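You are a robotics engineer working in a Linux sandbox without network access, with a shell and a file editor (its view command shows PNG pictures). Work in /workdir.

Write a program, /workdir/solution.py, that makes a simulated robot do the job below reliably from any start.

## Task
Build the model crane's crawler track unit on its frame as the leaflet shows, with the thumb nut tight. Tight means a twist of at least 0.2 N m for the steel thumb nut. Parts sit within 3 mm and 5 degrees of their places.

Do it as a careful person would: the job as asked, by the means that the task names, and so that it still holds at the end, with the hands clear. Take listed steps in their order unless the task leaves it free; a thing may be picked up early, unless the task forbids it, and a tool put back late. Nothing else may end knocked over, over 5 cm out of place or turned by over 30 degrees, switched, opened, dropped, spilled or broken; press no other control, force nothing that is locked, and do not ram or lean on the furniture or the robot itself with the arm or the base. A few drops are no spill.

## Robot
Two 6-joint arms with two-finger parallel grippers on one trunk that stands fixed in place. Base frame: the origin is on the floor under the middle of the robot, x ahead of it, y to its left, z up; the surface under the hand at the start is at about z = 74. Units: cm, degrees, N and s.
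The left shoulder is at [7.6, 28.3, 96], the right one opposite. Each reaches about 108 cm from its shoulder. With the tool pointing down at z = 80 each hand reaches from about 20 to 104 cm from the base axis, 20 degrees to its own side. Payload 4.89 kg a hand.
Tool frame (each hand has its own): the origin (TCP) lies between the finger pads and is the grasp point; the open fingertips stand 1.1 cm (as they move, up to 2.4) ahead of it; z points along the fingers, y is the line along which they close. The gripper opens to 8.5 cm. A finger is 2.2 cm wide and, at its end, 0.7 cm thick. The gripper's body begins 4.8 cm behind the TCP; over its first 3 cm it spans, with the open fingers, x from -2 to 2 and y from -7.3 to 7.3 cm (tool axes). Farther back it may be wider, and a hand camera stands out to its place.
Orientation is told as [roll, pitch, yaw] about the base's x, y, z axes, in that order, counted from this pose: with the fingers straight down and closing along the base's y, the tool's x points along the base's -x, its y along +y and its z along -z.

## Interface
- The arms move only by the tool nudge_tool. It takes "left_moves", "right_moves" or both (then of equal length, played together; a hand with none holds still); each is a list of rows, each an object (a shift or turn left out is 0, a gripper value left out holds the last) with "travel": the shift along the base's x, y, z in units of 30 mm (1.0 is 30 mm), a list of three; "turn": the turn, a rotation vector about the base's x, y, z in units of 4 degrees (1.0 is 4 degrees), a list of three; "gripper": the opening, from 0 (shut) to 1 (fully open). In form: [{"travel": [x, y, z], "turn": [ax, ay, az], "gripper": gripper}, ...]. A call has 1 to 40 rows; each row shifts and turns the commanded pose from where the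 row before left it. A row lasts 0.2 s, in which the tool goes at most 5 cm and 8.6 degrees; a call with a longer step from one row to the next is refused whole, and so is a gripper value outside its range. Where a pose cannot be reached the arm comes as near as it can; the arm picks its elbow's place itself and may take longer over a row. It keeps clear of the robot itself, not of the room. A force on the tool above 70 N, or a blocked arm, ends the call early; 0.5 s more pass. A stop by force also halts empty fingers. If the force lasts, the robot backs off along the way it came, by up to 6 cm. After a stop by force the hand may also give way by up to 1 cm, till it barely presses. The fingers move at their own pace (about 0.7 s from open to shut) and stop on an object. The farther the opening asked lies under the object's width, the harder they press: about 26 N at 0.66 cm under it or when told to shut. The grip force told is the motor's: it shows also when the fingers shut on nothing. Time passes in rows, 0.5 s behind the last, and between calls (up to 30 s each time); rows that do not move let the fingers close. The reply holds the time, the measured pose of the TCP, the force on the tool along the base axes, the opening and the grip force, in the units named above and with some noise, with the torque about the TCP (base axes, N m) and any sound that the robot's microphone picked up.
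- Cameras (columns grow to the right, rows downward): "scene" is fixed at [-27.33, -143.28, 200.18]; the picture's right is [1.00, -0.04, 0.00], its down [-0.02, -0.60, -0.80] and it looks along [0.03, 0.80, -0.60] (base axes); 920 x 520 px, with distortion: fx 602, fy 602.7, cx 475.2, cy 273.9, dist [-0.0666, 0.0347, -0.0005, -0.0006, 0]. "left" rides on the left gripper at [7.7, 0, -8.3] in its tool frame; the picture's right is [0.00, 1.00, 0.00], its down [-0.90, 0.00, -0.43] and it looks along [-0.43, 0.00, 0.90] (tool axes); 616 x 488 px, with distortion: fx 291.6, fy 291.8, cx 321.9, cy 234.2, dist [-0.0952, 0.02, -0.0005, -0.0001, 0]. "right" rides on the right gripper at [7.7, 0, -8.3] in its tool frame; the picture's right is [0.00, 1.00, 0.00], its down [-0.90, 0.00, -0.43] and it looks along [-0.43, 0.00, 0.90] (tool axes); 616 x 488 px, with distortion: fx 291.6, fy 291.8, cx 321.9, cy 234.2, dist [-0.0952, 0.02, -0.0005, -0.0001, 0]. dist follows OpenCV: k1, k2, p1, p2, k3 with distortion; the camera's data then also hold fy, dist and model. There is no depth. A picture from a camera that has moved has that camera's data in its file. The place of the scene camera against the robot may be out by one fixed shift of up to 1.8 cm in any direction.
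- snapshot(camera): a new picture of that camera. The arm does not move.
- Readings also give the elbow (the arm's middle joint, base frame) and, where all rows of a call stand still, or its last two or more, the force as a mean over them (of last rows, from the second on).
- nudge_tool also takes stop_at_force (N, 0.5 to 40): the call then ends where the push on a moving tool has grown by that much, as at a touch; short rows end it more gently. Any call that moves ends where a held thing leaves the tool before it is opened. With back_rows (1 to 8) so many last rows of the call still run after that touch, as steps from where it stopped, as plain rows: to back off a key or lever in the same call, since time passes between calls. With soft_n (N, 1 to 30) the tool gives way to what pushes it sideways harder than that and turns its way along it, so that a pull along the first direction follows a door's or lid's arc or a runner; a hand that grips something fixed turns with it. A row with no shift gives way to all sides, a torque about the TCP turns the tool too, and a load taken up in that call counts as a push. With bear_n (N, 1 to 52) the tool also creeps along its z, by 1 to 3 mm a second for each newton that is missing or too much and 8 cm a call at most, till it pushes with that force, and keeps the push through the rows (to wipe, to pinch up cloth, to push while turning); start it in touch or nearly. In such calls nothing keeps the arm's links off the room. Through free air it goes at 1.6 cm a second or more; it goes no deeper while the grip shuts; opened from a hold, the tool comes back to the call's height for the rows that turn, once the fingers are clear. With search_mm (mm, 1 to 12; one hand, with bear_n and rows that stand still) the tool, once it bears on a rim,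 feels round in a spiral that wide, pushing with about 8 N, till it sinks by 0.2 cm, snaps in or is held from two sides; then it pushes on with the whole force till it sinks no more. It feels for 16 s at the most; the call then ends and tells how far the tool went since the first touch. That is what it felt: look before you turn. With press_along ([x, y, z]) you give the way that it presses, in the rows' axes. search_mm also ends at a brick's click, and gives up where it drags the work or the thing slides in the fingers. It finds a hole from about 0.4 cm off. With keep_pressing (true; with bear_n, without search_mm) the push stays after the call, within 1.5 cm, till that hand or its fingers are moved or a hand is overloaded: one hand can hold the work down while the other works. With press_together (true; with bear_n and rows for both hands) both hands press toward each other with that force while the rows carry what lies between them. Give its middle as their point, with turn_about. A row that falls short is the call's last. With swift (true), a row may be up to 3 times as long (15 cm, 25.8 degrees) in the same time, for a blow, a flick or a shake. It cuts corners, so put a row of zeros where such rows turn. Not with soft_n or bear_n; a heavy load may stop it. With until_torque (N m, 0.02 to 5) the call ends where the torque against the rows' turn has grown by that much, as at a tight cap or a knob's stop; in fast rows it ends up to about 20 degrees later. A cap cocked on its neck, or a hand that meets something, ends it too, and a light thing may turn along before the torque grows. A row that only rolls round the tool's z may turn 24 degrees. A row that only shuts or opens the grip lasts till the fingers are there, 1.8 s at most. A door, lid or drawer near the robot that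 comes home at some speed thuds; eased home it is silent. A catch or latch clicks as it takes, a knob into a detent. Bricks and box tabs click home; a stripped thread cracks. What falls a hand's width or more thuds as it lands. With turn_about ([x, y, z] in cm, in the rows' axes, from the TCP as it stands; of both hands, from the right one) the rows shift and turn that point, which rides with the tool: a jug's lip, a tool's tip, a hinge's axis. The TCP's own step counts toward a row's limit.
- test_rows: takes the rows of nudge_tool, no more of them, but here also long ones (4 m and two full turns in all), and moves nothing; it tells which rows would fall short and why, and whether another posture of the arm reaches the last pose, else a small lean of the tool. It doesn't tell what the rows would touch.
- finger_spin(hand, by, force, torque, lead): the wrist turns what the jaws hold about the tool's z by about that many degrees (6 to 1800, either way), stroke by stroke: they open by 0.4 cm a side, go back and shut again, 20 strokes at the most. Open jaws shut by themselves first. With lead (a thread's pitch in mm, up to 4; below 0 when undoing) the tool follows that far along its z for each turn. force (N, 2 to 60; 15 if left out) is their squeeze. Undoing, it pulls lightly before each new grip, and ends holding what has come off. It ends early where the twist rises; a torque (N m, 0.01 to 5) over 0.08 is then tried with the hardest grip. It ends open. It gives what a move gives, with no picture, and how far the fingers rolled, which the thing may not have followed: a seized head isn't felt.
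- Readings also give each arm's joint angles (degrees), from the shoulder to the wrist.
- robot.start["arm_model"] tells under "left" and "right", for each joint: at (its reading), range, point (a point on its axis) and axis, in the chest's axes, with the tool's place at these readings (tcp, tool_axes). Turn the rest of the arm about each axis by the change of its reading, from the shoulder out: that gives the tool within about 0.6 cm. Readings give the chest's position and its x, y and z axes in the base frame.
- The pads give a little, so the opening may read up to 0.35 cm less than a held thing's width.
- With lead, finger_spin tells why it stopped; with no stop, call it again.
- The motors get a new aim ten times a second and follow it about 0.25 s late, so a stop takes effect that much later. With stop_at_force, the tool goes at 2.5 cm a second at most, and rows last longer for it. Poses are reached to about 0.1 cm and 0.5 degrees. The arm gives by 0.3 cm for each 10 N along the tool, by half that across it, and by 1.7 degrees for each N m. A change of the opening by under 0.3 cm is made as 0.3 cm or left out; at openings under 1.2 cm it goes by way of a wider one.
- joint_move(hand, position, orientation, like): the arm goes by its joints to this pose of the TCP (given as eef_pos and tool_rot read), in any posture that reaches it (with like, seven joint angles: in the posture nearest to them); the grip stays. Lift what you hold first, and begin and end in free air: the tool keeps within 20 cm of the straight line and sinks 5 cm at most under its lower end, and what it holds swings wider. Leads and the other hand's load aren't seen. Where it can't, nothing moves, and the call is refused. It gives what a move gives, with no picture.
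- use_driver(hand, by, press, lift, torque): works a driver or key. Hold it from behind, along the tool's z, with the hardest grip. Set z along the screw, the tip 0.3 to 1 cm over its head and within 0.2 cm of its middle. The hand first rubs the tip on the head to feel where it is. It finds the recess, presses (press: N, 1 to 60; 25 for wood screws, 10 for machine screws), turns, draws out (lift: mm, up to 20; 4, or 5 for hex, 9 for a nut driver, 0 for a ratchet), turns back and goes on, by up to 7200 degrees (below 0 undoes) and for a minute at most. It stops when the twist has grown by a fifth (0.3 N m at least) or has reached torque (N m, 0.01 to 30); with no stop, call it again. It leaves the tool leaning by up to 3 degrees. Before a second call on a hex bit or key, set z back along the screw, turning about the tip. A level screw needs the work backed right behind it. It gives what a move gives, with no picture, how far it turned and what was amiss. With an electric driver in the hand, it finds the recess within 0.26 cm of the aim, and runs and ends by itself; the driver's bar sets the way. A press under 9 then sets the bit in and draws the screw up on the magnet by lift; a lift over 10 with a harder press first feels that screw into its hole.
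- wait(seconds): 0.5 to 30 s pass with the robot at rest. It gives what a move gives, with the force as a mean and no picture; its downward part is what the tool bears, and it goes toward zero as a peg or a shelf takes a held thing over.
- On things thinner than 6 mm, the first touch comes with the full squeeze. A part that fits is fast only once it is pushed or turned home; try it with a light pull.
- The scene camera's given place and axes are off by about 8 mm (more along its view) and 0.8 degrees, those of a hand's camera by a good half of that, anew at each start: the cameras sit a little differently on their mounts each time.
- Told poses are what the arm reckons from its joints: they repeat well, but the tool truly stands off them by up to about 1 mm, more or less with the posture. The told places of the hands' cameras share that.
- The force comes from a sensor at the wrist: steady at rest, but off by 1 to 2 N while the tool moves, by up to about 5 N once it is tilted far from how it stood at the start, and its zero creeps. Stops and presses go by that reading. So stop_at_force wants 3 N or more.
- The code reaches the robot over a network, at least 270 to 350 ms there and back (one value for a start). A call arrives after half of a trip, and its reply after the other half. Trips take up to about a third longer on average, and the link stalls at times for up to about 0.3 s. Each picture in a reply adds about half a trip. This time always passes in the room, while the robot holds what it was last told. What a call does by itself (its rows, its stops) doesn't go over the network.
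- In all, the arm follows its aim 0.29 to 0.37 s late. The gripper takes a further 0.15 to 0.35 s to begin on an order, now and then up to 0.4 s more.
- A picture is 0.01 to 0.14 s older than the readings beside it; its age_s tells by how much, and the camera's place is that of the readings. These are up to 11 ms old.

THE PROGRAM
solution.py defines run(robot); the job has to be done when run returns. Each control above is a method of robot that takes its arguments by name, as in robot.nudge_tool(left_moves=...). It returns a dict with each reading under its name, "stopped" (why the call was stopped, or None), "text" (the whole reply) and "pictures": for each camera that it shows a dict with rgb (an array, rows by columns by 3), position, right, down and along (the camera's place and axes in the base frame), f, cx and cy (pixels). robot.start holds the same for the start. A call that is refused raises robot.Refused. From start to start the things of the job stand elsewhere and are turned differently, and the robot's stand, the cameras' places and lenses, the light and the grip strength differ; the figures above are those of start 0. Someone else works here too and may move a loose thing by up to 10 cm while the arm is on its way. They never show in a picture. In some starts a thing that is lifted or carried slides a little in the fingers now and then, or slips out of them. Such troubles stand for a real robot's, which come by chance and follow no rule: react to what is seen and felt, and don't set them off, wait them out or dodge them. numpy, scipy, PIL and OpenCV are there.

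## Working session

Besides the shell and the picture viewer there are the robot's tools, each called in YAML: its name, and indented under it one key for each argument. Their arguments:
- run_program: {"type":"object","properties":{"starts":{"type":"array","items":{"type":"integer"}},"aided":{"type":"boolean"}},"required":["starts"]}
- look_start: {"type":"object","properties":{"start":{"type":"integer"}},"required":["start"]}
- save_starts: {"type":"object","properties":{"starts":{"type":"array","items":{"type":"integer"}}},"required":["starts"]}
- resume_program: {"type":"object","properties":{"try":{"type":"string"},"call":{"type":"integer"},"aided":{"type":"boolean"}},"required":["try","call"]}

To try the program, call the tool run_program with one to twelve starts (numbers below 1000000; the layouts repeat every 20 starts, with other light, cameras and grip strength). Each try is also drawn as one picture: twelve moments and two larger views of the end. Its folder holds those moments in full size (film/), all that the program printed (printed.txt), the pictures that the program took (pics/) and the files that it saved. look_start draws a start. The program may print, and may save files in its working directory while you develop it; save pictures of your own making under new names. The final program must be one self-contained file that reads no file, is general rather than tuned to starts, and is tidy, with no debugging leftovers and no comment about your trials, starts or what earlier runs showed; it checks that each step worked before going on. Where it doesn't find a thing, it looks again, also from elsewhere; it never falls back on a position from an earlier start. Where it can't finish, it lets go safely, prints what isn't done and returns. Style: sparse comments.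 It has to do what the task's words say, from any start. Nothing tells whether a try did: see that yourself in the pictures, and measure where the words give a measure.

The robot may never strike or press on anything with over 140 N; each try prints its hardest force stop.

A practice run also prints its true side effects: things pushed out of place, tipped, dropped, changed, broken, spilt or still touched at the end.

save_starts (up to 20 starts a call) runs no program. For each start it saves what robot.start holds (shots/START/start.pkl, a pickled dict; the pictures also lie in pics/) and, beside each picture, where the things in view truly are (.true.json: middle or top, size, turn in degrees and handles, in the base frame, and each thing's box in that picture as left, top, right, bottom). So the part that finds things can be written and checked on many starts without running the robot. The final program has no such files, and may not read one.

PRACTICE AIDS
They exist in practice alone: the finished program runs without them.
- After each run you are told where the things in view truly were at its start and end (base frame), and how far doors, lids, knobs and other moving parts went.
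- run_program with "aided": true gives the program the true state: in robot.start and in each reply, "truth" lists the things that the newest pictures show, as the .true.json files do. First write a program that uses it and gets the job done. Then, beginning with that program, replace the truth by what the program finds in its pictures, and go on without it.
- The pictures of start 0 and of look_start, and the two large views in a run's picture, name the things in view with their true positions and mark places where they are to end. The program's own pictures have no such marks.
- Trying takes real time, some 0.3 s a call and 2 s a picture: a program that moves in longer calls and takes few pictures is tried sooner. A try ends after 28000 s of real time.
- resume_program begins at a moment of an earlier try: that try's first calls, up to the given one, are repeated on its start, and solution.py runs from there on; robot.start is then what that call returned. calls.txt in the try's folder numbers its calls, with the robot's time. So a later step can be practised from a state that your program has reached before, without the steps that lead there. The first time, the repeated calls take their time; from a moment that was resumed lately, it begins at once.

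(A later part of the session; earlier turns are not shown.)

run_program:
  starts: [63,64,65,66,67,68,69,70]
  aided: true

```text
start 63: the program ran to its end; ended at 1069 s after 442 calls; force stops 0; side effects: none; picture: runs/024_start63/film.png
truly, at the start (base frame, cm): drive sprocket middle [62.2, -13.2, 75.7], turned 84.0 degrees; idler wheel middle [86.0, 12.5, 76.2], turned -5.0 degrees; road wheel middle [62.6, 21.1, 75.7], turned 69.0 degrees; road wheel middle [66.4, -4.8, 76.2], turned -179.0 degrees; crawler track middle [83.0, -3.5, 76.2], turned -90.0 degrees; guard plate middle [77.0, -20.3, 76.4], turned 0.0 degrees; steel thumb nut middle [64.4, -24.2, 76.0], turned -89.0 degrees; teal club t-shirt middle [85.4, -50.7, 77.5], its own corners (two of the hem, then the upper outer ends) [[88.0, -55.0, 74.1], [84.3, -51.0, 74.1], [87.9, -39.7, 74.1], [88.8, -47.7, 74.1]], the middle of its top edge [87.3, -48.3, 80.6], 16% lying open; track frame middle [72.5, -3.5, 77.5], turned -90.0 degrees; track kit board middle [76.0, -3.5, 75.0], turned -90.0 degrees; folded club t-shirt middle [54.0, -71.3, 77.1], turned -89.0 degrees; folded club t-shirt middle [54.8, -70.8, 75.0], turned -91.0 degrees; teal club t-shirt middle [85.1, 38.1, 77.8], its own corners (two of the hem, then the upper outer ends) [[76.9, 39.4, 74.2], [86.1, 40.8, 74.1], [87.0, 28.1, 74.1], [79.5, 45.7, 74.1]], the middle of its top edge [94.1, 32.2, 74.1], 16% lying open
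truly, at the end (base frame, cm): drive sprocket middle [72.6, 2.7, 76.8], turned -89.0 degrees; idler wheel middle [72.5, -9.9, 76.8], turned 30.0 degrees; road wheel middle [72.1, -5.6, 76.8], turned -30.0 degrees; road wheel middle [72.1, -1.5, 76.8], turned -80.0 degrees; crawler track middle [72.5, -3.6, 76.8], turned -90.0 degrees; guard plate middle [73.1, -3.5, 78.2], turned -90.0 degrees; steel thumb nut middle [73.6, -3.5, 79.9], turned -74.0 degrees; folded club t-shirt middle [54.0, -71.3, 77.1], turned -89.0 degrees; folded club t-shirt middle [54.8, -70.8, 75.0], turned -91.0 degrees
The track unit is built and the thumb nut is tight.

start 64: the program ran to its end; ended at 1248 s after 527 calls; force stops 0; side effects: none; picture: runs/024_start64/film.png
truly, at the start (base frame, cm): drive sprocket middle [47.1, 10.4, 75.7], turned 87.0 degrees; idler wheel middle [66.5, 10.3, 76.2], turned -50.0 degrees; road wheel middle [46.4, -9.8, 75.6], turned -89.0 degrees; road wheel middle [54.6, 21.9, 76.2], turned 59.0 degrees; crawler track middle [68.0, -3.5, 76.2], turned -90.0 degrees; guard plate middle [62.0, -20.3, 76.4], turned 0.0 degrees; steel thumb nut middle [52.6, -24.6, 76.0], turned 69.0 degrees; teal club t-shirt middle [70.4, -50.7, 77.5], its own corners (two of the hem, then the upper outer ends) [[73.0, -55.0, 74.1], [69.3, -51.0, 74.1], [72.9, -39.7, 74.1], [73.8, -47.7, 74.1]], the middle of its top edge [72.3, -48.3, 80.6], 16% lying open; track frame middle [57.5, -3.5, 77.5], turned -90.0 degrees; track kit board middle [61.0, -3.5, 75.0], turned -90.0 degrees; teal club t-shirt middle [70.1, 38.1, 77.8], its own corners (two of the hem, then the upper outer ends) [[61.9, 39.4, 74.2], [71.1, 40.8, 74.1], [72.0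, 28.1, 74.1], [64.5, 45.7, 74.1]], the middle of its top edge [79.1, 32.2, 74.1], 16% lying open; track leaflet middle [86.0, -5.9, 87.3], turned -88.0 degrees
truly, at the end (base frame, cm): drive sprocket middle [57.5, 2.8, 76.8], turned 90.0 degrees; idler wheel middle [57.5, -9.8, 76.8], turned -20.0 degrees; road wheel middle [57.0, -1.4, 76.8], turned 95.0 degrees; road wheel middle [57.0, -5.6, 76.8], turned -40.0 degrees; crawler track middle [57.4, -3.5, 76.8], turned -90.0 degrees; guard plate middle [58.0, -3.5, 78.2], turned -90.0 degrees; steel thumb nut middle [58.6, -3.5, 79.9], turned -90.0 degrees; folded club t-shirt middle [39.0, -71.3, 77.1], turned -89.0 degrees; folded club t-shirt middle [39.8, -70.8, 75.0], turned -91.0 degrees; teal club t-shirt middle [70.1, 38.1, 77.8], its own corners (two of the hem, then the upper outer ends) [[61.9, 39.4, 74.2], [71.1, 40.8, 74.1], [72.0, 28.1, 74.1], [64.5, 45.7, 74.1]], the middle of its top edge [79.1, 32.2, 74.1], 16% lying open; teal club t-shirt middle [70.4, -50.7, 77.5], its own corners (two of the hem, then the upper outer ends) [[73.0, -55.0, 74.1], [69.3, -51.0, 74.1], [72.9, -39.7, 74.1], [73.8, -47.7, 74.1]], the middle of its top edge [72.3, -48.3, 80.6], 16% lying open
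The track unit is built and the thumb nut is tight.

start 65: the program ran to its end; ended at 1075 s after 501 calls; force stops 0; side effects: none; picture: runs/024_start65/film.png
truly, at the start (base frame, cm): drive sprocket middle [47.6, 16.9, 75.8], turned -176.0 degrees; idler wheel middle [63.2, 21.9, 76.2], turned 46.0 degrees; road wheel middle [64.1, 29.3, 76.2], turned -109.0 degrees; road wheel middle [54.6, 19.2, 76.2], turned 54.0 degrees; crawler track middle [68.0, 6.5, 76.2], turned -90.0 degrees; guard plate middle [62.0, -10.3, 76.4], turned 0.0 degrees; steel thumb nut middle [48.8, 0.3, 76.0], turned -58.0 degrees; teal club t-shirt middle [70.1, 48.1, 77.8], its own corners (two of the hem, then the upper outer ends) [[61.9, 49.4, 74.2], [71.1, 50.8, 74.1], [72.0, 38.1, 74.1], [64.5, 55.7, 74.1]], the middle of its top edge [79.1, 42.2, 74.1], 16% lying open; track frame middle [57.5, 6.5, 77.5], turned -90.0 degrees; track kit board middle [61.0, 6.5, 75.0], turned -90.0 degrees; track leaflet middle [87.7, -3.8, 87.3], turned -92.0 degrees; teal club t-shirt middle [70.4, -40.7, 77.5], its own corners (two of the hem, then the upper outer ends) [[73.0, -45.0, 74.1], [69.3, -41.0, 74.1], [72.9, -29.7, 74.1], [73.8, -37.7, 74.1]], the middle of its top edge [72.3, -38.3, 80.6], 16% lying open
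truly, at the end (base frame, cm): idler wheel middle [57.6, 0.2, 76.8], turned 30.0 degrees; road wheel middle [57.1, 8.6, 76.8], turned 175.0 degrees; road wheel middle [57.1, 4.4, 76.8], turned -20.0 degrees; crawler track middle [57.7, 6.5, 76.8], turned -90.0 degrees; guard plate middle [58.1, 6.5, 78.2], turned -90.0 degrees; steel thumb nut middle [52.7, -5.5, 76.7], turned -126.0 degrees; folded club t-shirt middle [39.0, -61.3, 77.1], turned -89.0 degrees; folded club t-shirt middle [39.8, -60.8, 75.0], turned -91.0 degrees; teal club t-shirt middle [70.1, 48.1, 77.8], its own corners (two of the hem, then the upper outer ends) [[61.9, 49.4, 74.2], [71.1, 50.8, 74.1], [72.0, 38.1, 74.1], [64.5, 55.7, 74.1]], the middle of its top edge [79.1, 42.2, 74.1], 16% lying open; teal club t-shirt middle [70.4, -40.7, 77.5], its own corners (two of the hem, then the upper outer ends) [[73.0, -45.0, 74.1], [69.3, -41.0, 74.1], [72.9, -29.7, 74.1], [73.8, -37.7, 74.1]], the middle of its top edge [72.3, -38.3, 80.6], 16% lying open
Stopped: repeated attempts failed.
Not done: fit the thumb nut, tighten the thumb nut.

start 66: the program ran to its end; ended at 1069 s after 437 calls; force stops 0; side effects: none; picture: runs/024_start66/film.png
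truly, at the start (base frame, cm): drive sprocket middle [52.4, 25.2, 75.8], turned -12.0 degrees; idler wheel middle [70.5, 15.0, 76.2], turned -16.0 degrees; road wheel middle [69.6, 25.7, 76.2], turned -78.0 degrees; road wheel middle [54.7, 11.5, 76.2], turned -169.0 degrees; crawler track middle [73.0, 1.5, 76.2], turned -90.0 degrees; guard plate middle [67.0, -15.3, 76.4], turned 0.0 degrees; steel thumb nut middle [54.7, 2.1, 76.0], turned 52.0 degrees; teal club t-shirt middle [75.1, 43.1, 77.8], its own corners (two of the hem, then the upper outer ends) [[66.9, 44.4, 74.2], [76.1, 45.8, 74.1], [77.0, 33.1, 74.1], [69.5, 50.7, 74.1]], the middle of its top edge [84.1, 37.2, 74.1], 16% lying open; track frame middle [62.5, 1.5, 77.5], turned -90.0 degrees; track kit board middle [66.0, 1.5, 75.0], turned -90.0 degrees
truly, at the end (base frame, cm): drive sprocket middle [62.5, 7.7, 76.8], turned 0.0 degrees; idler wheel middle [62.5, -4.8, 76.8], turned 10.0 degrees; road wheel middle [62.0, 3.5, 76.8], turned -140.0 degrees; road wheel middle [62.0, -0.7, 76.8], turned 120.0 degrees; crawler track middle [62.5, 1.4, 76.8], turned -90.0 degrees; guard plate middle [63.0, 1.5, 78.2], turned -90.0 degrees; steel thumb nut middle [63.6, 1.5, 79.9], turned -23.0 degrees; folded club t-shirt middle [44.0, -66.3, 77.1], turned -89.0 degrees; folded club t-shirt middle [44.8, -65.8, 75.0], turned -91.0 degrees; teal club t-shirt middle [75.1, 43.1, 77.8], its own corners (two of the hem, then the upper outer ends) [[66.9, 44.4, 74.2], [76.1, 45.8, 74.1], [77.0, 33.1, 74.1], [69.5, 50.7, 74.1]], the middle of its top edge [84.1, 37.2, 74.1], 16% lying open; teal club t-shirt middle [75.4, -45.7, 77.5], its own corners (two of the hem, then the upper outer ends)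 [[78.0, -50.0, 74.1], [74.3, -46.0, 74.1], [77.9, -34.7, 74.1], [78.8, -42.7, 74.1]], the middle of its top edge [77.3, -43.3, 80.6], 16% lying open
The track unit is built and the thumb nut is tight.

start 67: the program ran to its end; ended at 715 s after 317 calls; force stops 0; side effects: none; picture: runs/024_start67/film.png
truly, at the start (base frame, cm): drive sprocket middle [60.6, -18.2, 76.2], turned 178.0 degrees; idler wheel middle [72.0, 12.0, 76.2], turned -90.0 degrees; road wheel middle [59.5, 13.9, 76.2], turned -46.0 degrees; road wheel middle [76.2, 18.6, 76.2], turned 77.0 degrees; crawler track middle [78.0, -3.5, 76.2], turned -90.0 degrees; guard plate middle [72.0, -20.3, 76.4], turned 0.0 degrees; steel thumb nut middle [60.8, -9.3, 76.0], turned -47.0 degrees; track frame middle [67.5, -3.5, 77.5], turned -90.0 degrees; track kit board middle [71.0, -3.5, 75.0], turned -90.0 degrees; teal club t-shirt middle [80.1, 38.1, 77.8], its own corners (two of the hem, then the upper outer ends) [[71.9, 39.4, 74.2], [81.1, 40.8, 74.1], [82.0, 28.1, 74.1], [74.5, 45.7, 74.1]], the middle of its top edge [89.1, 32.2, 74.1], 16% lying open
truly, at the end (base frame, cm): drive sprocket middle [67.6, 2.8, 76.8], turned -90.0 degrees; idler wheel middle [67.6, -9.8, 76.8], turned -120.0 degrees; road wheel middle [67.1, -1.4, 76.8], turned -100.0 degrees; road wheel middle [67.1, -5.6, 76.8], turned 159.0 degrees; crawler track middle [67.6, -3.6, 76.8], turned -90.0 degrees; guard plate middle [68.1, -3.5, 78.2], turned -90.0 degrees; steel thumb nut middle [68.6, -3.5, 79.9], turned -47.0 degrees; folded club t-shirt middle [49.0, -71.3, 77.1], turned -89.0 degrees; folded club t-shirt middle [49.8, -70.8, 75.0], turned -91.0 degrees
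The track unit is built and the thumb nut is tight.

start 68: the program ran to its end; ended at 619 s after 270 calls; force stops 0; side effects: none; picture: runs/024_start68/film.png
truly, at the start (base frame, cm): drive sprocket middle [52.5, -9.9, 75.8], turned -64.0 degrees; idler wheel middle [62.7, 4.9, 76.2], turned 138.0 degrees; road wheel middle [74.2, 15.0, 76.2], turned 109.0 degrees; road wheel middle [61.8, 14.0, 76.2], turned 81.0 degrees; crawler track middle [75.9, -5.5, 76.2], turned -80.0 degrees; guard plate middle [67.0, -25.3, 76.4], turned 0.0 degrees; steel thumb nut middle [56.2, 0.6, 76.0], turned -58.0 degrees; track frame middle [62.5, -8.5, 77.5], turned -90.0 degrees; teal club t-shirt middle [75.4, -55.6, 77.5], its own corners (two of the hem, then the upper outer ends) [[78.1, -59.9, 74.1], [74.3, -56.0, 74.1], [77.9, -44.6, 74.1], [78.8, -52.7, 74.1]], the middle of its top edge [77.3, -53.3, 80.6], 16% lying open; track kit board middle [66.0, -8.5, 75.0], turned -90.0 degrees; teal club t-shirt middle [75.1, 33.2, 77.8], its own corners (two of the hem, then the upper outer ends) [[66.9, 34.5, 74.2], [76.1, 35.9, 74.1], [77.0, 23.2, 74.1], [69.5, 40.7, 74.1]], the middle of its top edge [84.1, 27.2, 74.1], 16% lying open; track leaflet middle [92.1, -10.5, 87.3], turned -91.0 degrees
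truly, at the end (base frame, cm): drive sprocket middle [62.5, -2.2, 76.8], turned 0.0 degrees; idler wheel middle [62.5, -14.7, 76.8], turned 130.0 degrees; road wheel middle [61.9, -6.3, 76.8], turned 39.0 degrees; road wheel middle [62.0, -10.6, 76.8], turned 0.0 degrees; crawler track middle [62.5, -8.4, 76.8], turned -90.0 degrees; guard plate middle [62.9, -8.5, 78.2], turned -90.0 degrees; steel thumb nut middle [63.6, -8.5, 79.9], turned -141.0 degrees; folded club t-shirt middle [44.0, -76.3, 77.1], turned -89.0 degrees; folded club t-shirt middle [44.9, -75.8, 75.0], turned -91.0 degrees; teal club t-shirt middle [75.4, -55.6, 77.5], its own corners (two of the hem, then the upper outer ends) [[78.1, -59.9, 74.1], [74.3, -56.0, 74.1], [77.9, -44.6, 74.1], [78.8, -52.7, 74.1]], the middle of its top edge [77.3, -53.3, 80.6], 16% lying open; teal club t-shirt middle [75.1, 33.2, 77.8], its own corners (two of the hem, then the upper outer ends) [[66.9, 34.5, 74.2], [76.1, 35.9, 74.1], [77.0, 23.2, 74.1], [69.5, 40.7, 74.1]], the middle of its top edge [84.1, 27.2, 74.1], 16% lying open
The track unit is built and the thumb nut is tight.

start 69: the program ran to its end; ended at 894 s after 395 calls; force stops 0; side effects: none; picture: runs/024_start69/film.png
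truly, at the start (base frame, cm): drive sprocket middle [61.0, 20.2, 76.2], turned -95.0 degrees; idler wheel middle [69.8, -1.0, 76.2], turned 32.0 degrees; road wheel middle [55.8, 3.9, 76.2], turned -147.0 degrees; road wheel middle [61.6, 31.5, 76.2], turned 13.0 degrees; crawler track middle [74.0, 21.0, 76.2], turned -89.0 degrees; guard plate middle [67.0, -10.3, 76.4], turned 0.0 degrees; steel thumb nut middle [52.1, -3.4, 75.3], turned 90.0 degrees; teal club t-shirt middle [75.4, -40.7, 77.5], its own corners (two of the hem, then the upper outer ends) [[78.0, -45.0, 74.1], [74.3, -41.0, 74.1], [77.9, -29.7, 74.1], [78.8, -37.7, 74.1]], the middle of its top edge [77.3, -38.3, 80.6], 16% lying open; teal club t-shirt middle [75.1, 48.1, 77.8], its own corners (two of the hem, then the upper outer ends) [[66.9, 49.4, 74.2], [76.1, 50.8, 74.1], [77.0, 38.1, 74.1], [69.5, 55.7, 74.1]], the middle of its top edge [84.1, 42.2, 74.1], 16% lying open; track frame middle [62.5, 6.5, 77.5], turned -90.0 degrees; track kit board middle [66.0, 6.5, 75.0], turned -90.0 degrees; track leaflet middle [92.1, -1.7, 87.3], turned -90.0 degrees
truly, at the end (base frame, cm): drive sprocket middle [62.5, 12.7, 76.8], turned 91.0 degrees; idler wheel middle [62.5, 0.2, 76.8], turned 46.0 degrees; road wheel middle [62.0, 8.5, 76.8], turned 171.0 degrees; road wheel middle [62.0, 4.3, 76.8], turned -71.0 degrees; crawler track middle [62.4, 6.5, 76.8], turned -90.0 degrees; guard plate middle [62.0, 5.8, 79.0], turned -91.0 degrees; steel thumb nut middle [52.1, -3.4, 75.3], turned 90.0 degrees; folded club t-shirt middle [44.0, -61.3, 77.1], turned -89.0 degrees; folded club t-shirt middle [44.8, -60.8, 75.0], turned -91.0 degrees; teal club t-shirt middle [75.1, 48.1, 77.8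], its own corners (two of the hem, then the upper outer ends) [[66.9, 49.4, 74.2], [76.1, 50.8, 74.1], [77.0, 38.1, 74.1], [69.5, 55.7, 74.1]], the middle of its top edge [84.1, 42.2, 74.1], 16% lying open; teal club t-shirt middle [75.4, -40.7, 77.5], its own corners (two of the hem, then the upper outer ends) [[78.0, -45.0, 74.1], [74.3, -41.0, 74.1], [77.9, -29.7, 74.1], [78.8, -37.7, 74.1]], the middle of its top edge [77.3, -38.3, 80.6], 16% lying open
Stopped: repeated attempts failed.
Not done: fit the guard plate, fit the thumb nut, tighten the thumb nut.

start 70: the program ran to its end; ended at 720 s after 312 calls; force stops 0; side effects: none; picture: runs/024_start70/film.png
truly, at the start (base frame, cm): drive sprocket middle [47.6, 7.6, 75.9], turned -172.0 degrees; idler wheel middle [68.4, 18.8, 76.2], turned 12.0 degrees; road wheel middle [49.0, 26.3, 76.2], turned 10.0 degrees; road wheel middle [48.8, 20.9, 76.2], turned -91.0 degrees; crawler track middle [66.3, 3.0, 76.2], turned 89.0 degrees; guard plate middle [62.0, -15.3, 76.4], turned 0.0 degrees; steel thumb nut middle [47.5, -21.9, 75.1], turned -157.0 degrees; track frame middle [57.5, 1.5, 77.5], turned -90.0 degrees; teal club t-shirt middle [70.1, 43.1, 77.8], its own corners (two of the hem, then the upper outer ends) [[61.9, 44.4, 74.2], [71.1, 45.8, 74.1], [72.0, 33.1, 74.1], [64.5, 50.7, 74.1]], the middle of its top edge [79.1, 37.2, 74.1], 16% lying open; track kit board middle [61.0, 1.5, 75.0], turned -90.0 degrees; track leaflet middle [87.1, 4.2, 87.3], turned -92.0 degrees; teal club t-shirt middle [70.4, -45.7, 77.5], its own corners (two of the hem, then the upper outer ends) [[73.0, -50.0, 74.1], [69.3, -46.0, 74.1], [72.9, -34.7, 74.1], [73.8, -42.7,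 74.1]], the middle of its top edge [72.3, -43.3, 80.6], 16% lying open
truly, at the end (base frame, cm): drive sprocket middle [57.5, 7.8, 76.8], turned 90.0 degrees; idler wheel middle [57.5, -4.8, 76.8], turned -10.0 degrees; road wheel middle [57.0, 3.6, 76.8], turned -60.0 degrees; road wheel middle [57.0, -0.6, 76.8], turned -170.0 degrees; crawler track middle [57.5, 1.5, 76.8], turned 90.0 degrees; guard plate middle [58.1, 1.5, 78.2], turned -90.0 degrees; steel thumb nut middle [58.6, 1.5, 79.9], turned 3.0 degrees; folded club t-shirt middle [39.0, -66.3, 77.1], turned -89.0 degrees; folded club t-shirt middle [39.8, -65.8, 75.0], turned -91.0 degrees; teal club t-shirt middle [70.1, 43.1, 77.8], its own corners (two of the hem, then the upper outer ends) [[61.9, 44.4, 74.2], [71.1, 45.8, 74.1], [72.0, 33.1, 74.1], [64.5, 50.7, 74.1]], the middle of its top edge [79.1, 37.2, 74.1], 16% lying open; teal club t-shirt middle [70.4, -45.7, 77.5], its own corners (two of the hem, then the upper outer ends) [[73.0, -50.0, 74.1], [69.3, -46.0, 74.1], [72.9, -34.7, 74.1], [73.8, -42.7, 74.1]], the middle of its top edge [72.3, -43.3, 80.6], 16% lying open
The track unit is built and the thumb nut is tight.
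```

```bash
cd /workdir; python3 chk.py 024 | cut -c1-400
```

```text
024_start63 S:V?VD@96 S:?VL@142 S I:D@180 I Rw r:L@241 r:D@255 r:???V@325 T:D@340 T Gw N:D@382 N:??V@441  | [442 1069] cpu 154.965
024_start64 S:VD@69 S:?V@119 I:?VD@161 I:?Vw@215 R:D@230 R:??L@262 Rw r:V@327 T:D@343 T:?V@395 Gw N:D@434 N:??VL@487 N:!!L@503 N  | [527 1248] cpu 202.560
024_start65 S:VD@66 S I:D@85 I:?V@135 R r T:D@193 T:?V@249 G:D@265 G N:D@301 N:?VL@345 N:L@361 N:L@377 N:L@392 N:L@407 N:L@422 N:L@438 N:L@454 N:L@470 N:L@485 N:L@500  | [501 1075] cpu 76.0340
024_start66 S:V?VD@95 S:?Vw@148 I:D@162 I:?V@213 R r T G:D@292 G N:D@330 N:????VL@397 N:L@413 N  | [437 1069] cpu 111.487
024_start67 S:V@74 I:D@90 I R r:D@156 r:?Vw@207 T G:D@245 G:?V@295 N  | [317 715] cpu 53.65025
024_start68 S:VD@66 S I R:D@128 Rw r:D@167 r T:D@187 T G N:D@232 N:L@247 N  | [270 619] cpu 38.47370
024_start69 S:VD@67 S:?VL@111 S I:D@148 Iw R:D@191 R:?@221 r:V@264 T:D@279 T:?V@333 G:D@349 G:Np@354 G:Np@358 G:Np@362 G:Np@366 G:Np@370 G:Np@374 G:Np@378 G:Np@382 G:Np@386 G:Np@390 G:Np@394  | [395 893] cpu 123.3181
024_start70 S:VD@66 S I:D@85 I:?V@137 R:D@152 R r T:D@211 T G:D@252 Gw N:DL@289 N  | [312 720] cpu 70.26681
```

```bash
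cd /workdir && wc -l src/*.py && cat src/d_job.py
```

```text
  298 src/a_geometry.py
  204 src/b_vision.py
  167 src/bb_finding.py
  151 src/c_arm.py
  480 src/d_job.py
 1300 total

# ---------------------------------------------------------------- the job

class Step:
    """A part's place in the frame, and the height of the top that it first meets on its way down."""

    def __init__(self, shape, middle, entry, above=0.22):
        self.shape, self.middle, self.above = shape, np.array(middle), above
        self.rise = entry - (middle[2] - shape.height / 2)

    def is_met(self, pose):
        off = pose.p - self.middle
        turn = 0 if self.shape.is_round else wrap(bearing(pose.R[:, 0]), self.shape.period)
        level = pose.tilt < 4 and (pose.R[2, 2] > 0 or not self.shape.has_top)
        return level and np.linalg.norm(off[:2]) < 0.25 and -0.3 < off[2] < self.above and abs(turn) < 5


NUT_STEP = Step(NUT, (1.1, 0, 3.35), 3.8, above=0.9)
GUARD_STEP = Step(GUARD, (0.5, 0, 2.25), 3.8)
STEPS = [Step(SPROCKET, (0, SPAN, 0.9), 2.5), Step(IDLER, (0, -SPAN, 0.9), 2.5),
         Step(ROAD_WHEEL, (-0.5, 2.1, 0.9), 1.7), Step(ROAD_WHEEL, (-0.5, -2.1, 0.9), 1.7),
         Step(TRACK, (0, 0, 0.9), 1.8), GUARD_STEP, NUT_STEP]
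PITCH_MM = 1.0
SEATED, TIGHT, AMPLE = 0.12, 0.2, 0.3  # N m


def grip_pose(shape, turn, slant=0.0, slide=0.0):
    """The tool's pose in a part's axes, with the lowest corner of the pads just above the underside."""
    R, side = rot(EY * slant) @ TOOL_DOWN, np.copysign(1.0, slant)
    out = PAD * (1 - abs(slant) / 45) if abs(slant) < 45 else max(0.0, 0.3 - 2 * PAD * R[0, 0] - shape.half[0])
    corner = np.array([side * out, 0, min(0.25, shape.height / 5) - shape.height / 2])
    tool = Pose(corner + side * PAD * R[:, 0] - fingertip(shape.width) * R[:, 2], R)
    return Pose(EY * slide, rot(UP * turn)) @ tool


class Builder:
    def __init__(self, robot):
        self.robot = robot
        self.arms = [Arm(robot, side) for side in ("left", "right")]
        self.arm = None
        self.loose = []
        self.doubtful = []
        self.fitted = {}
        self.held = None
        self.failed = []
        self.tight = False

    @property
    def frame(self):
        return self.arm.frame

    def unit(self):
        return [Body(FRAME, self.frame)] + [body.on(self.frame) for body in self.fitted.values()]

    def bodies(self, but=None):
        return self.unit() + [body for body in self.loose if body is not but]

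    def use(self, arm):
        """Parks every other arm."""
        for other in self.arms:
            if other is not arm and np.linalg.norm(other.aim.p - other.rest.p) > 2:
                other.go(other.aim + UP * max(0.0, other.rest.p[2] - 10 - other.aim.p[2]), other.rest)
        self.arm = arm

    def nearest_arm(self, *points):
        return min(self.arms, key=lambda arm: max(np.linalg.norm((p - arm.shoulder)[:2]) for p in points))

    # ------------------------------------------------------------ room to move

    def room(self, P, but=None):
        return clearance(P[P[:, 2] < max(self.frame.p[2] + 6.5, P[:, 2].min() + 0.1)], self.bodies(but)).min()

    def overhang(self, tool, hand):
        """How far hand and wrist reach out behind and beside the board, where tall things stand."""
        x, y, z = self.frame.local(np.vstack([tool(hand), self.arm.wrist_points(tool)])).T
        z = z - BOARD_LOW[2]
        behind = np.minimum(x - BOARD_HIGH[0] - 0.45 * z - 0.5, 29 - z)
        beside = np.minimum(np.abs(y) - BOARD_HIGH[1] - 0.5 * z - 3.5, 15 - z)
        return max(0.0, behind.max(), 0.5 * beside.max())

    def awkwardness(self, tool, hand, but=None):
        P = tool(hand)
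        if not self.arm.reaches(tool) or self.room(P, but) < 0.04 or self.room(self.arm.wrist_points(tool)) < 1.5:
            return np.inf
        tips = P[hand[:, 2] > 0.5] + UP * 0.7
        squeeze = max(0, 0.8 - self.room(tips, but)) + max(0, 1.5 - self.room(tool(WRIST), but))
        turn = abs(self.arm.angles(tool)[0] - bearing(self.arm.stretch(tool)))
        failures = sum(np.linalg.norm(tool(PALM) - old(PALM), axis=1).max() < 2.5 for old in self.failed)
        return 100 * squeeze + 40 * self.overhang(tool, hand) + turn / 20 + max(0, turn - 125) / 2 + 30 * failures

    def choose(self, options, but=None):
        """The handiest of the options (cost, tool pose, opening), or None."""
        hands = {opening: hand_points(opening) for opening in {option[2] for option in options}}
        least, choice = np.inf, None
        for cost, tool, opening in sorted(options, key=lambda option: option[0]):
            if cost >= least:
                break
            cost += self.awkwardness(tool, hands[opening], but)
            if cost < least:
                least, choice = cost, (tool, opening)
        return choice

    def raised(self, pose, points, height):
        return pose + UP * max(0.0, self.frame.p[2] + height - pose(points)[:, 2].min())

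    def travel(self, goal, opening=None):
        """Takes the empty hand over everything to the goal."""
        route = [self.raised(pose, hand_points(MAX_OPENING), 6.0) for pose in (self.arm.aim, goal)]
        return self.arm.go(*route, goal, opening=opening)

    # ------------------------------------------------------------ looking

    def find_frame(self, height=76.0):
        P = plan_points((30, -50), (100, 50), height, 0.5)
        views = [View(self.robot.start["pictures"][arm.side]) for arm in self.arms]
        wood = P[np.any([view.colours["wood"][view.pixels(P)] & view.shows(P) for view in views], 0)]
        targets = [np.array([x, y, height]) for x in (58, 72) for y in (0, 25, -25)]
        if len(wood) > 200:
            targets.insert(0, np.array([np.percentile(wood[:, 0], 30), np.median(wood[:, 1]), height]))
        for target in targets:
            self.use(self.nearest_arm(target))
            self.arm.go(self.arm.viewpoint(target, 30, TOOL_DOWN, 8))
            frame = spot_frame(self.arm.look(), height)
            if frame:
                return frame.pose
        raise Stuck("the frame was not found")

    def calibrate(self, arm, frame):
        """Measures the frame, and how the arm's camera sits, from all round."""
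        self.use(arm)
        ahead = bearing(frame.p - arm.shoulder)
        across = ahead + wrap(bearing(frame.R[:, 0]) - ahead, 180)
        out = rot(UP * ahead) @ -EY
        round_trip = [(across, 0 * out, 20, 4), (across, 26 * out, 19, 8), (ahead + 45, 24 * rot(UP * 55) @ out, 19, 12),
                      (ahead + 110, 0 * out, 17, 15), (ahead - 110, 0 * out, 17, 15),
                      (ahead - 45, 24 * rot(UP * -55) @ out, 19, 12), (across, 0 * out, 16.5, 22)]
        for farther in (0, 1.5, 3):
            views = []
            for heading, lean, distance, aside in round_trip:
                arm.go(arm.viewpoint(frame.p, distance + farther, attitude(heading, lean), aside), hold=3)
                views.append(arm.look())
            mount, body = max((calibrate(views, frame.turned(UP * a)) for a in (0, 180)), key=lambda fit: fit[1].score)
            if body.score > 0.6:
                arm.mount, arm.frame = mount, body.pose
                return
        raise Stuck("the frame could not be measured")

    def survey(self, columns=(-18, 0, 18), rows=(-22, -9, 4)):
        """Looks over the board and round it for the loose parts."""
        spots = [self.frame([x, y, 26.5]) for k, y in enumerate(columns) for x in (rows[::-1] if k % 2 else rows)]
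        views = []
        for spot in spots if self.nearest_arm(spots[0]) is self.arm else spots[::-1]:
            self.use(self.nearest_arm(spot))
            self.travel(self.arm.viewpoint(spot, 0, attitude(bearing(self.frame.R[:, 0]))), MAX_OPENING)
            views.append(self.arm.look())
        shapes = [step.shape for step in STEPS if step not in self.fitted]
        self.loose, self.doubtful = find_parts(shapes, views, self.frame, self.unit())

    def close_views(self, target, shape):
        """Yields views of the target, each from another side."""
        arm, hand = self.arm, hand_points(MAX_OPENING)
        for turn, pitch in ((0, 0), (0, -25), (50, -20), (-50, -20), (110, -15), (-110, -15)):
            R = attitude(bearing(self.frame.R[:, 0]) + turn) @ rot(EY * pitch)
            for distance in np.arange(19 if shape.is_long else 15.5, 28, 2):
                goal = arm.viewpoint(target, distance, R, 10 if shape.is_long else 18)
                if arm.reaches(goal) and self.room(goal(hand)) > 1.5 and self.overhang(goal, hand) == 0:
                    self.travel(goal, MAX_OPENING)
                    yield arm.look()
                    break

    def locate(self, guess):
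        """Measures a part from close by; None if it is not there."""
        more, views = self.close_views(guess.pose.p, guess.shape), []
        body = Body(guess.shape, guess.pose, 0.0)
        for _ in range(2):
            views += islice(more, 2)
            if views:
                body = fit(guess.shape, guess.pose, views, self.frame, self.bodies(guess))
            if body.score > SURE:
                break
        (self.loose if guess in self.loose else self.doubtful).remove(guess)
        return body if body.score > LIKELY else None

    def seek(self, step):
        place = self.frame(step.middle)
        closer, wider = [(-12, 0, 12), (-15, -6, 3)], [(-40, -20, 0, 20, 40), (-29, -16, -3)]
        for area in (None, [], closer, wider):
            if area is not None:
                self.survey(*area)
            for guess in self.loose + self.doubtful:
                if guess.shape is step.shape:
                    self.use(self.nearest_arm(guess.pose.p, place))
                    body = self.locate(guess)
                    if body:
                        return body
        raise Stuck(f"the {step.shape.name} was not found")

    def inspect(self, latest):
        """Looks at the unit; a part that is not in its place counts as loose again."""
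        views = list(islice(self.close_views(self.frame(UP * 1.5), TRACK), 2))
        for step in [latest] if GUARD_STEP in self.fitted else list(self.fitted):
            body = self.fitted.pop(step).on(self.frame)
            seen = refine(respin(body, views) if step.shape.is_round else body, views, self.bodies(), SNUG)
            if step.is_met(self.frame.inverse() @ seen.pose) and seen.score > (LIKELY if step is latest else 0.3):
                self.fitted[step] = seen.on(self.frame.inverse())
            else:
                self.loose.insert(0, body)

    # ------------------------------------------------------------ picking

    def plan_pick(self, body):
        shape, options = body.shape, []
        turns = (90, 270) if shape.is_long else range(15, 360, 30) if shape is SPROCKET else range(0, 360, 10)
        slides = (0, 1.5, -1.5, 3, -3) if shape.is_long else (0,)
        flat = body.pose.tilt < 10 and (body.pose.R[2, 2] > 0 or not shape.has_top)
        slants = (0,) if flat else (0, 15, -15, 25, -25, 35, -35, 45, 53, 60)
        for side, turn, slide, slant in product((Pose(), TURNED_OVER), turns, slides, slants):
            tool = body.pose @ side @ grip_pose(shape, turn, slant, slide)
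            upturned = shape.has_top and side is TURNED_OVER
            if tool.R[2, 2] < 0 and (slant > 50 and tool.tilt < 62 if upturned else tool.tilt < 50):
                cost = tool.tilt ** 2 / 40 + 15 * abs(slide) + (30 + slant ** 2 / 80 if slant else 0) + 1000 * upturned
                options += [(cost, tool, shape.width + 1.2), (cost + 40, tool, shape.width + 0.6)]
        return self.choose(options, body)

    def pick(self, body):
        arm, shape, plan = self.arm, body.shape, self.plan_pick(body)
        if not plan:
            return False
        tool, opening = plan
        ahead = tool.R[:, 2]
        self.failed.append(tool)
        if not self.travel(tool + -3.0 * ahead, opening):
            return False
        seen = refine(body, [arm.look()], self.bodies(body), np.array([0.2, 0.2, 0.01, 0.1, 0.1, 2]))
        if seen.score < 0.3:
            return False
        if seen.score > LIKELY:
            tool, body.pose = tool + (seen.pose.p - body.pose.p), seen.pose
        arm.feel(tool.p - arm.aim.p, 0.4)
        if arm.reading["stopped"]:
            arm.move(arm.aim + -0.15 * ahead)
        if (tool.p - arm.tool.p) @ ahead < shape.height / 3:
            arm.trim(tool)
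            self.held = body.on(arm.tool.inverse())
            self.held.pose.p[1] = 0
            arm.grip(0)
            if self.holding():
                self.failed.pop()
                self.loose.remove(body)
                arm.move(arm.aim + (0.4 * UP - 0.4 * ahead), step=0.4)
                return self.holding()
            self.loose.pop(0)
        arm.grip(opening)
        arm.move(arm.aim + -3.5 * ahead, step=1.0)
        return False

    def holding(self):
        """Checks the grip. A part that has left it is looked for below the hand."""
        if self.held and not -0.7 < self.arm.opening - self.held.shape.width < 0.4:
            lost, self.held = self.held.on(self.arm.tool), None
            lost.pose.p[2] = min(lost.pose.p[2], self.frame.p[2] + 1)
            self.loose.insert(0, lost)
        return self.held is not None

    def measure_held(self):
        """Measures how the part sits in the hand; True if it sits square enough to be fitted."""
        view, shape = self.arm.look(), self.held.shape
        tool, sigma = view.tool, np.array([0.3, 0.03, 0.05, 0.3, 3, 3])
        if self.held.pose.R[2, 2] > 0 and not shape.has_top:
            self.held.pose = self.held.pose @ TURNED_OVER
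        start = self.held.on(tool)
        seen = refine(start, [view], (), sigma, tool.R)
        if seen.score < 0.85:
            poses = [(start.pose + tool.R[:, 2] * z).turned(tool.R[:, 1] * a)
                     for z in np.arange(-0.4, 1.3, 0.2) for a in np.arange(-24, 25, 2 if shape.is_long else 4)]
            slid = search(shape, poses, np.arange(-1.2, 1.2, 0.04)[:, None] * tool.R[:, 0], [view], 3)
            slid = best([refine(body, [view], (), sigma * (1, 1, 4, 1, 1, 1), tool.R) for body in slid])
            seen = slid if slid.score > seen.score + 0.04 else seen
        if seen.score > 0.4:
            self.held = seen.on(tool.inverse())
        return seen.score > 0.4 and self.held.pose.tilt < 8 and self.held.pose.R[2, 2] < 0

    # ------------------------------------------------------------ placing

    def carry(self, goal):
        """Takes the held part to the goal, just clear of what lies on the way."""
        arm = self.arm
        points = np.vstack([self.held.pose(self.held.shape.hull), hand_points(arm.opening)])
        start, end = (self.raised(pose, points, 1.7) for pose in (arm.aim, goal))
        route = [start] + arm.path(start, end, 1.0)
        lifts = [next((z for z in np.arange(0, 8, 0.4) if self.room(pose(points) + UP * z) > 0.6), 8.0) for pose in route]
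        route = [pose + UP * z for pose, z in zip(route, maximum_filter1d(lifts, 7))]
        arrived = arm.go(*route[:-1:2], route[-1], step=2.5)
        if self.holding() and not arrived:
            self.failed.append(goal)
        return self.holding() and arrived

    def release(self):
        """Lets go and backs away; returns the part where it was left."""
        arm, body, self.held = self.arm, self.held.on(self.arm.tool), None
        arm.grip(body.shape.width + 0.7)
        arm.move(arm.aim + (UP - 2.5 * arm.aim.R[:, 2]), step=0.7)
        return body

    def plan_lay_down(self):
        shape, now, ahead = self.held.shape, self.held.on(self.arm.tool).pose, self.held.pose.R[2]
        upturned = shape.has_top and ahead[2] > 0
        foot = unit(ahead * (1, 1, 0)) * shape.radius if upturned else UP * np.copysign(shape.height / 2, ahead[2])
        level, height = rot(swing(now.R @ foot, -UP)) @ now.R, np.linalg.norm(foot)
        patch = grid(shape.radius + 2.5, 0.5)
        spots = plan_points(BOARD_LOW + 4, BOARD_HIGH - 3.9, BOARD_HIGH[2], 2.0).reshape(-1, 3)
        spots = sorted(self.frame(spots), key=lambda spot: np.linalg.norm(spot - now.p))
        for margin, spot in product((2.5, 1.0), spots):
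            footprint = patch[shape.distance(patch) < margin] + UP * 0.4
            options = []
            for turn in range(-180, 180, 15):
                tool = Pose(spot + UP * (height + 0.5), rot(UP * turn) @ level) @ self.held.pose.inverse()
                if self.room(Pose(spot, rot(UP * (turn + bearing(level[:, 0]))))(footprint)) > 0.3:
                    options.append((abs(turn) / 10 - 30 * tool.R[:, 2] @ self.frame.R[:, 0], tool, shape.width + 0.7))
            plan = self.choose(options)
            if plan and self.awkwardness(plan[0], hand_points(plan[1])) < 25:
                return plan[0] + UP * -0.5
        raise Stuck(f"there is no room to lay the {shape.name} down")

    def lay_down(self):
        """Lays the held part flat on a free spot of the board; one that is upside down is stood on its rim."""
        for _ in range(4):
            goal = self.plan_lay_down()
            if self.carry(goal):
                self.arm.feel(goal.p - self.arm.aim.p - 0.3 * UP, 0.25)
                if self.holding() and self.arm.tool.p[2] < goal.p[2] + 1.0:
                    self.loose.insert(0, self.release())
            if not self.holding():
                return
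            self.failed.append(goal)
        raise Stuck(f"the {self.held.shape.name} could not be laid down")

    def plan_seat(self, step):
        """The part's pose in the frame that leaves the hand most room."""
        shape, grip = step.shape, self.held.pose.inverse()
        seats = [Pose(step.middle, rot(UP * a)) for a in range(0, 360, 5 if shape.is_round else shape.period)]
        plan = self.choose([(0, self.frame @ seat @ grip, shape.width + 0.7) for seat in seats])
        return plan and self.frame.inverse() @ plan[0] @ self.held.pose

    def insert(self, step):
        """Lowers the held part into its place; True once it is there."""
        arm = self.arm
        seat = self.measure_held() and self.plan_seat(step)
        if not seat or not self.carry(self.frame @ seat @ self.held.pose.inverse()):
            return False
        for width in (2, 3, 4):
            if not (self.holding() and self.measure_held()):
                return False
            home = self.frame @ seat @ self.held.pose.inverse()
            hover = home + UP * (step.rise + 0.3)
            arm.move(hover + UP * max(0.0, arm.aim.p[2] - hover.p[2]), hover, step=0.4)
            arm.trim(hover)
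            if self.holding():
                arm.feel(UP * -(step.rise + 0.4), 0.1)
            if self.holding() and arm.tool.p[2] - home.p[2] > max(0.3, step.above):
                arm.wriggle(width)
            if self.holding() and arm.tool.p[2] - home.p[2] < max(0.4, step.above):
                return True
            if self.holding():
                arm.move(hover + UP * 0.3, step=0.3)
        return False

    def attempt(self, step):
        body = self.seek(step)
        if step.is_met(self.frame.inverse() @ body.pose):
            self.fitted[step] = body.on(self.frame.inverse())
            return
        self.loose.insert(0, body)
        if self.pick(body) and self.insert(step):
            self.fitted[step] = self.release().on(self.frame.inverse())
            self.inspect(step)
        elif self.holding():
            self.lay_down()

    # ------------------------------------------------------------ tightening

    def nut_height(self):
        """Measures how far the nut stands above its seat; None if it is not seen on the stud."""
        view, nut = self.arm.look(), self.fitted.pop(NUT_STEP)
        poses = [self.frame @ Pose(NUT_STEP.middle + UP * z) for z in np.arange(-0.2, 1.2, 0.05)]
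        rough = search(NUT, poses, grid(0.04, 0.04), [view], 1)[0]
        seen = refine(rough, [view], self.bodies(), np.array([0.03, 0.03, 0.3, 0.3, 0.3, 1]))
        self.fitted[NUT_STEP] = seen.on(self.frame.inverse()) if seen.score > 0.4 else nut
        return self.frame.local(seen.pose.p)[2] - NUT_STEP.middle[2] if seen.score > 0.4 else None

    def straddle(self, height):
        """Sets the open fingers round the nut, which stands so high above its seat."""
        arm = self.arm
        heading = bearing(self.frame.R.T @ (self.frame.p - arm.shoulder))
        goal = self.frame @ Pose(NUT_STEP.middle + UP * height) @ grip_pose(NUT, heading + 60)
        if np.linalg.norm(goal.p - arm.aim.p) > 1:
            self.travel(goal + UP * 2.5, NUT.width + 1.3)
            arm.feel(UP * -2.5, 0.4)
        else:
            arm.move(goal)
        arm.trim(goal)
        return np.linalg.norm(goal.p - arm.tool.p) < 0.4

    def run_down(self):
        """Spins the nut down the stud; True once it seems to be on its seat."""
        height = self.fitted[NUT_STEP].pose.p[2] - NUT_STEP.middle[2]
        for _ in range(10):
            if not self.straddle(max(height, 0.15) + 0.1):
                break
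            stopped = self.arm.spin(by=520, lead=PITCH_MM, torque=SEATED)
            before, height = height, self.nut_height()
            if height is None:
                break
            if height < 0.2 and (stopped or before < 0.08):
                return True
            if stopped and before - height < 0.03:
                self.arm.spin(by=-200, lead=-PITCH_MM, force=30)
        return False

    def nip_up(self):
        """Turns the seated nut hard; True if it bears the twist. Pads that slip gain a little with each stroke."""
        twists = [0.0, 0.0]
        while len(twists) < 10 and min(twists[-2:]) < AMPLE and self.straddle(0.0):
            twists.append(self.arm.wring(AMPLE))
            if twists[-1] < SEATED:
                return False
        return sorted(twists)[-2] > TIGHT

    def tighten(self):
        for _ in range(4):
            if self.tight or not self.run_down():
                break
            self.tight = self.nip_up()
        self.arm.grip(NUT.width + 1.3)
        self.arm.move(self.arm.aim + UP * 3.5, step=0.7)
        self.inspect(NUT_STEP)

    # ------------------------------------------------------------ the whole

    def build(self):
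        frame = self.find_frame()
        for arm in sorted(self.arms, key=lambda arm: arm is not self.arm):
            self.calibrate(arm, frame)
            frame = arm.frame
        self.survey()
        tries = dict.fromkeys([*STEPS, None], 0)
        while self.undone():
            step = next((step for step in STEPS if step not in self.fitted), None)
            tries[step] += 1
            self.tight = False
            if step and tries[step] <= 12:
                self.attempt(step)
            elif not step and tries[step] <= 4:
                self.tighten()
            else:
                raise Stuck("repeated attempts failed")

    def undone(self):
        parts = [f"fit the {step.shape.name}" for step in STEPS if step not in self.fitted]
        return parts + ([] if self.tight else ["tighten the thumb nut"])

    def finish(self):
        """Sets down whatever is still held and takes both hands clear."""
        if self.held:
            self.arm.feel(UP * -8, 0.25)
            self.release()
        self.use(None)


def run(robot):
    builder = Builder(robot)
    for stage in (builder.build, builder.finish):
        try:
            stage()
        except (Stuck, robot.Refused) as trouble:
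            print(f"Stopped: {trouble}.")
    if builder.undone():
        print("Not done: " + ", ".join(builder.undone()) + ".")
    else:
        print("The track unit is built and the thumb nut is tight.")
```

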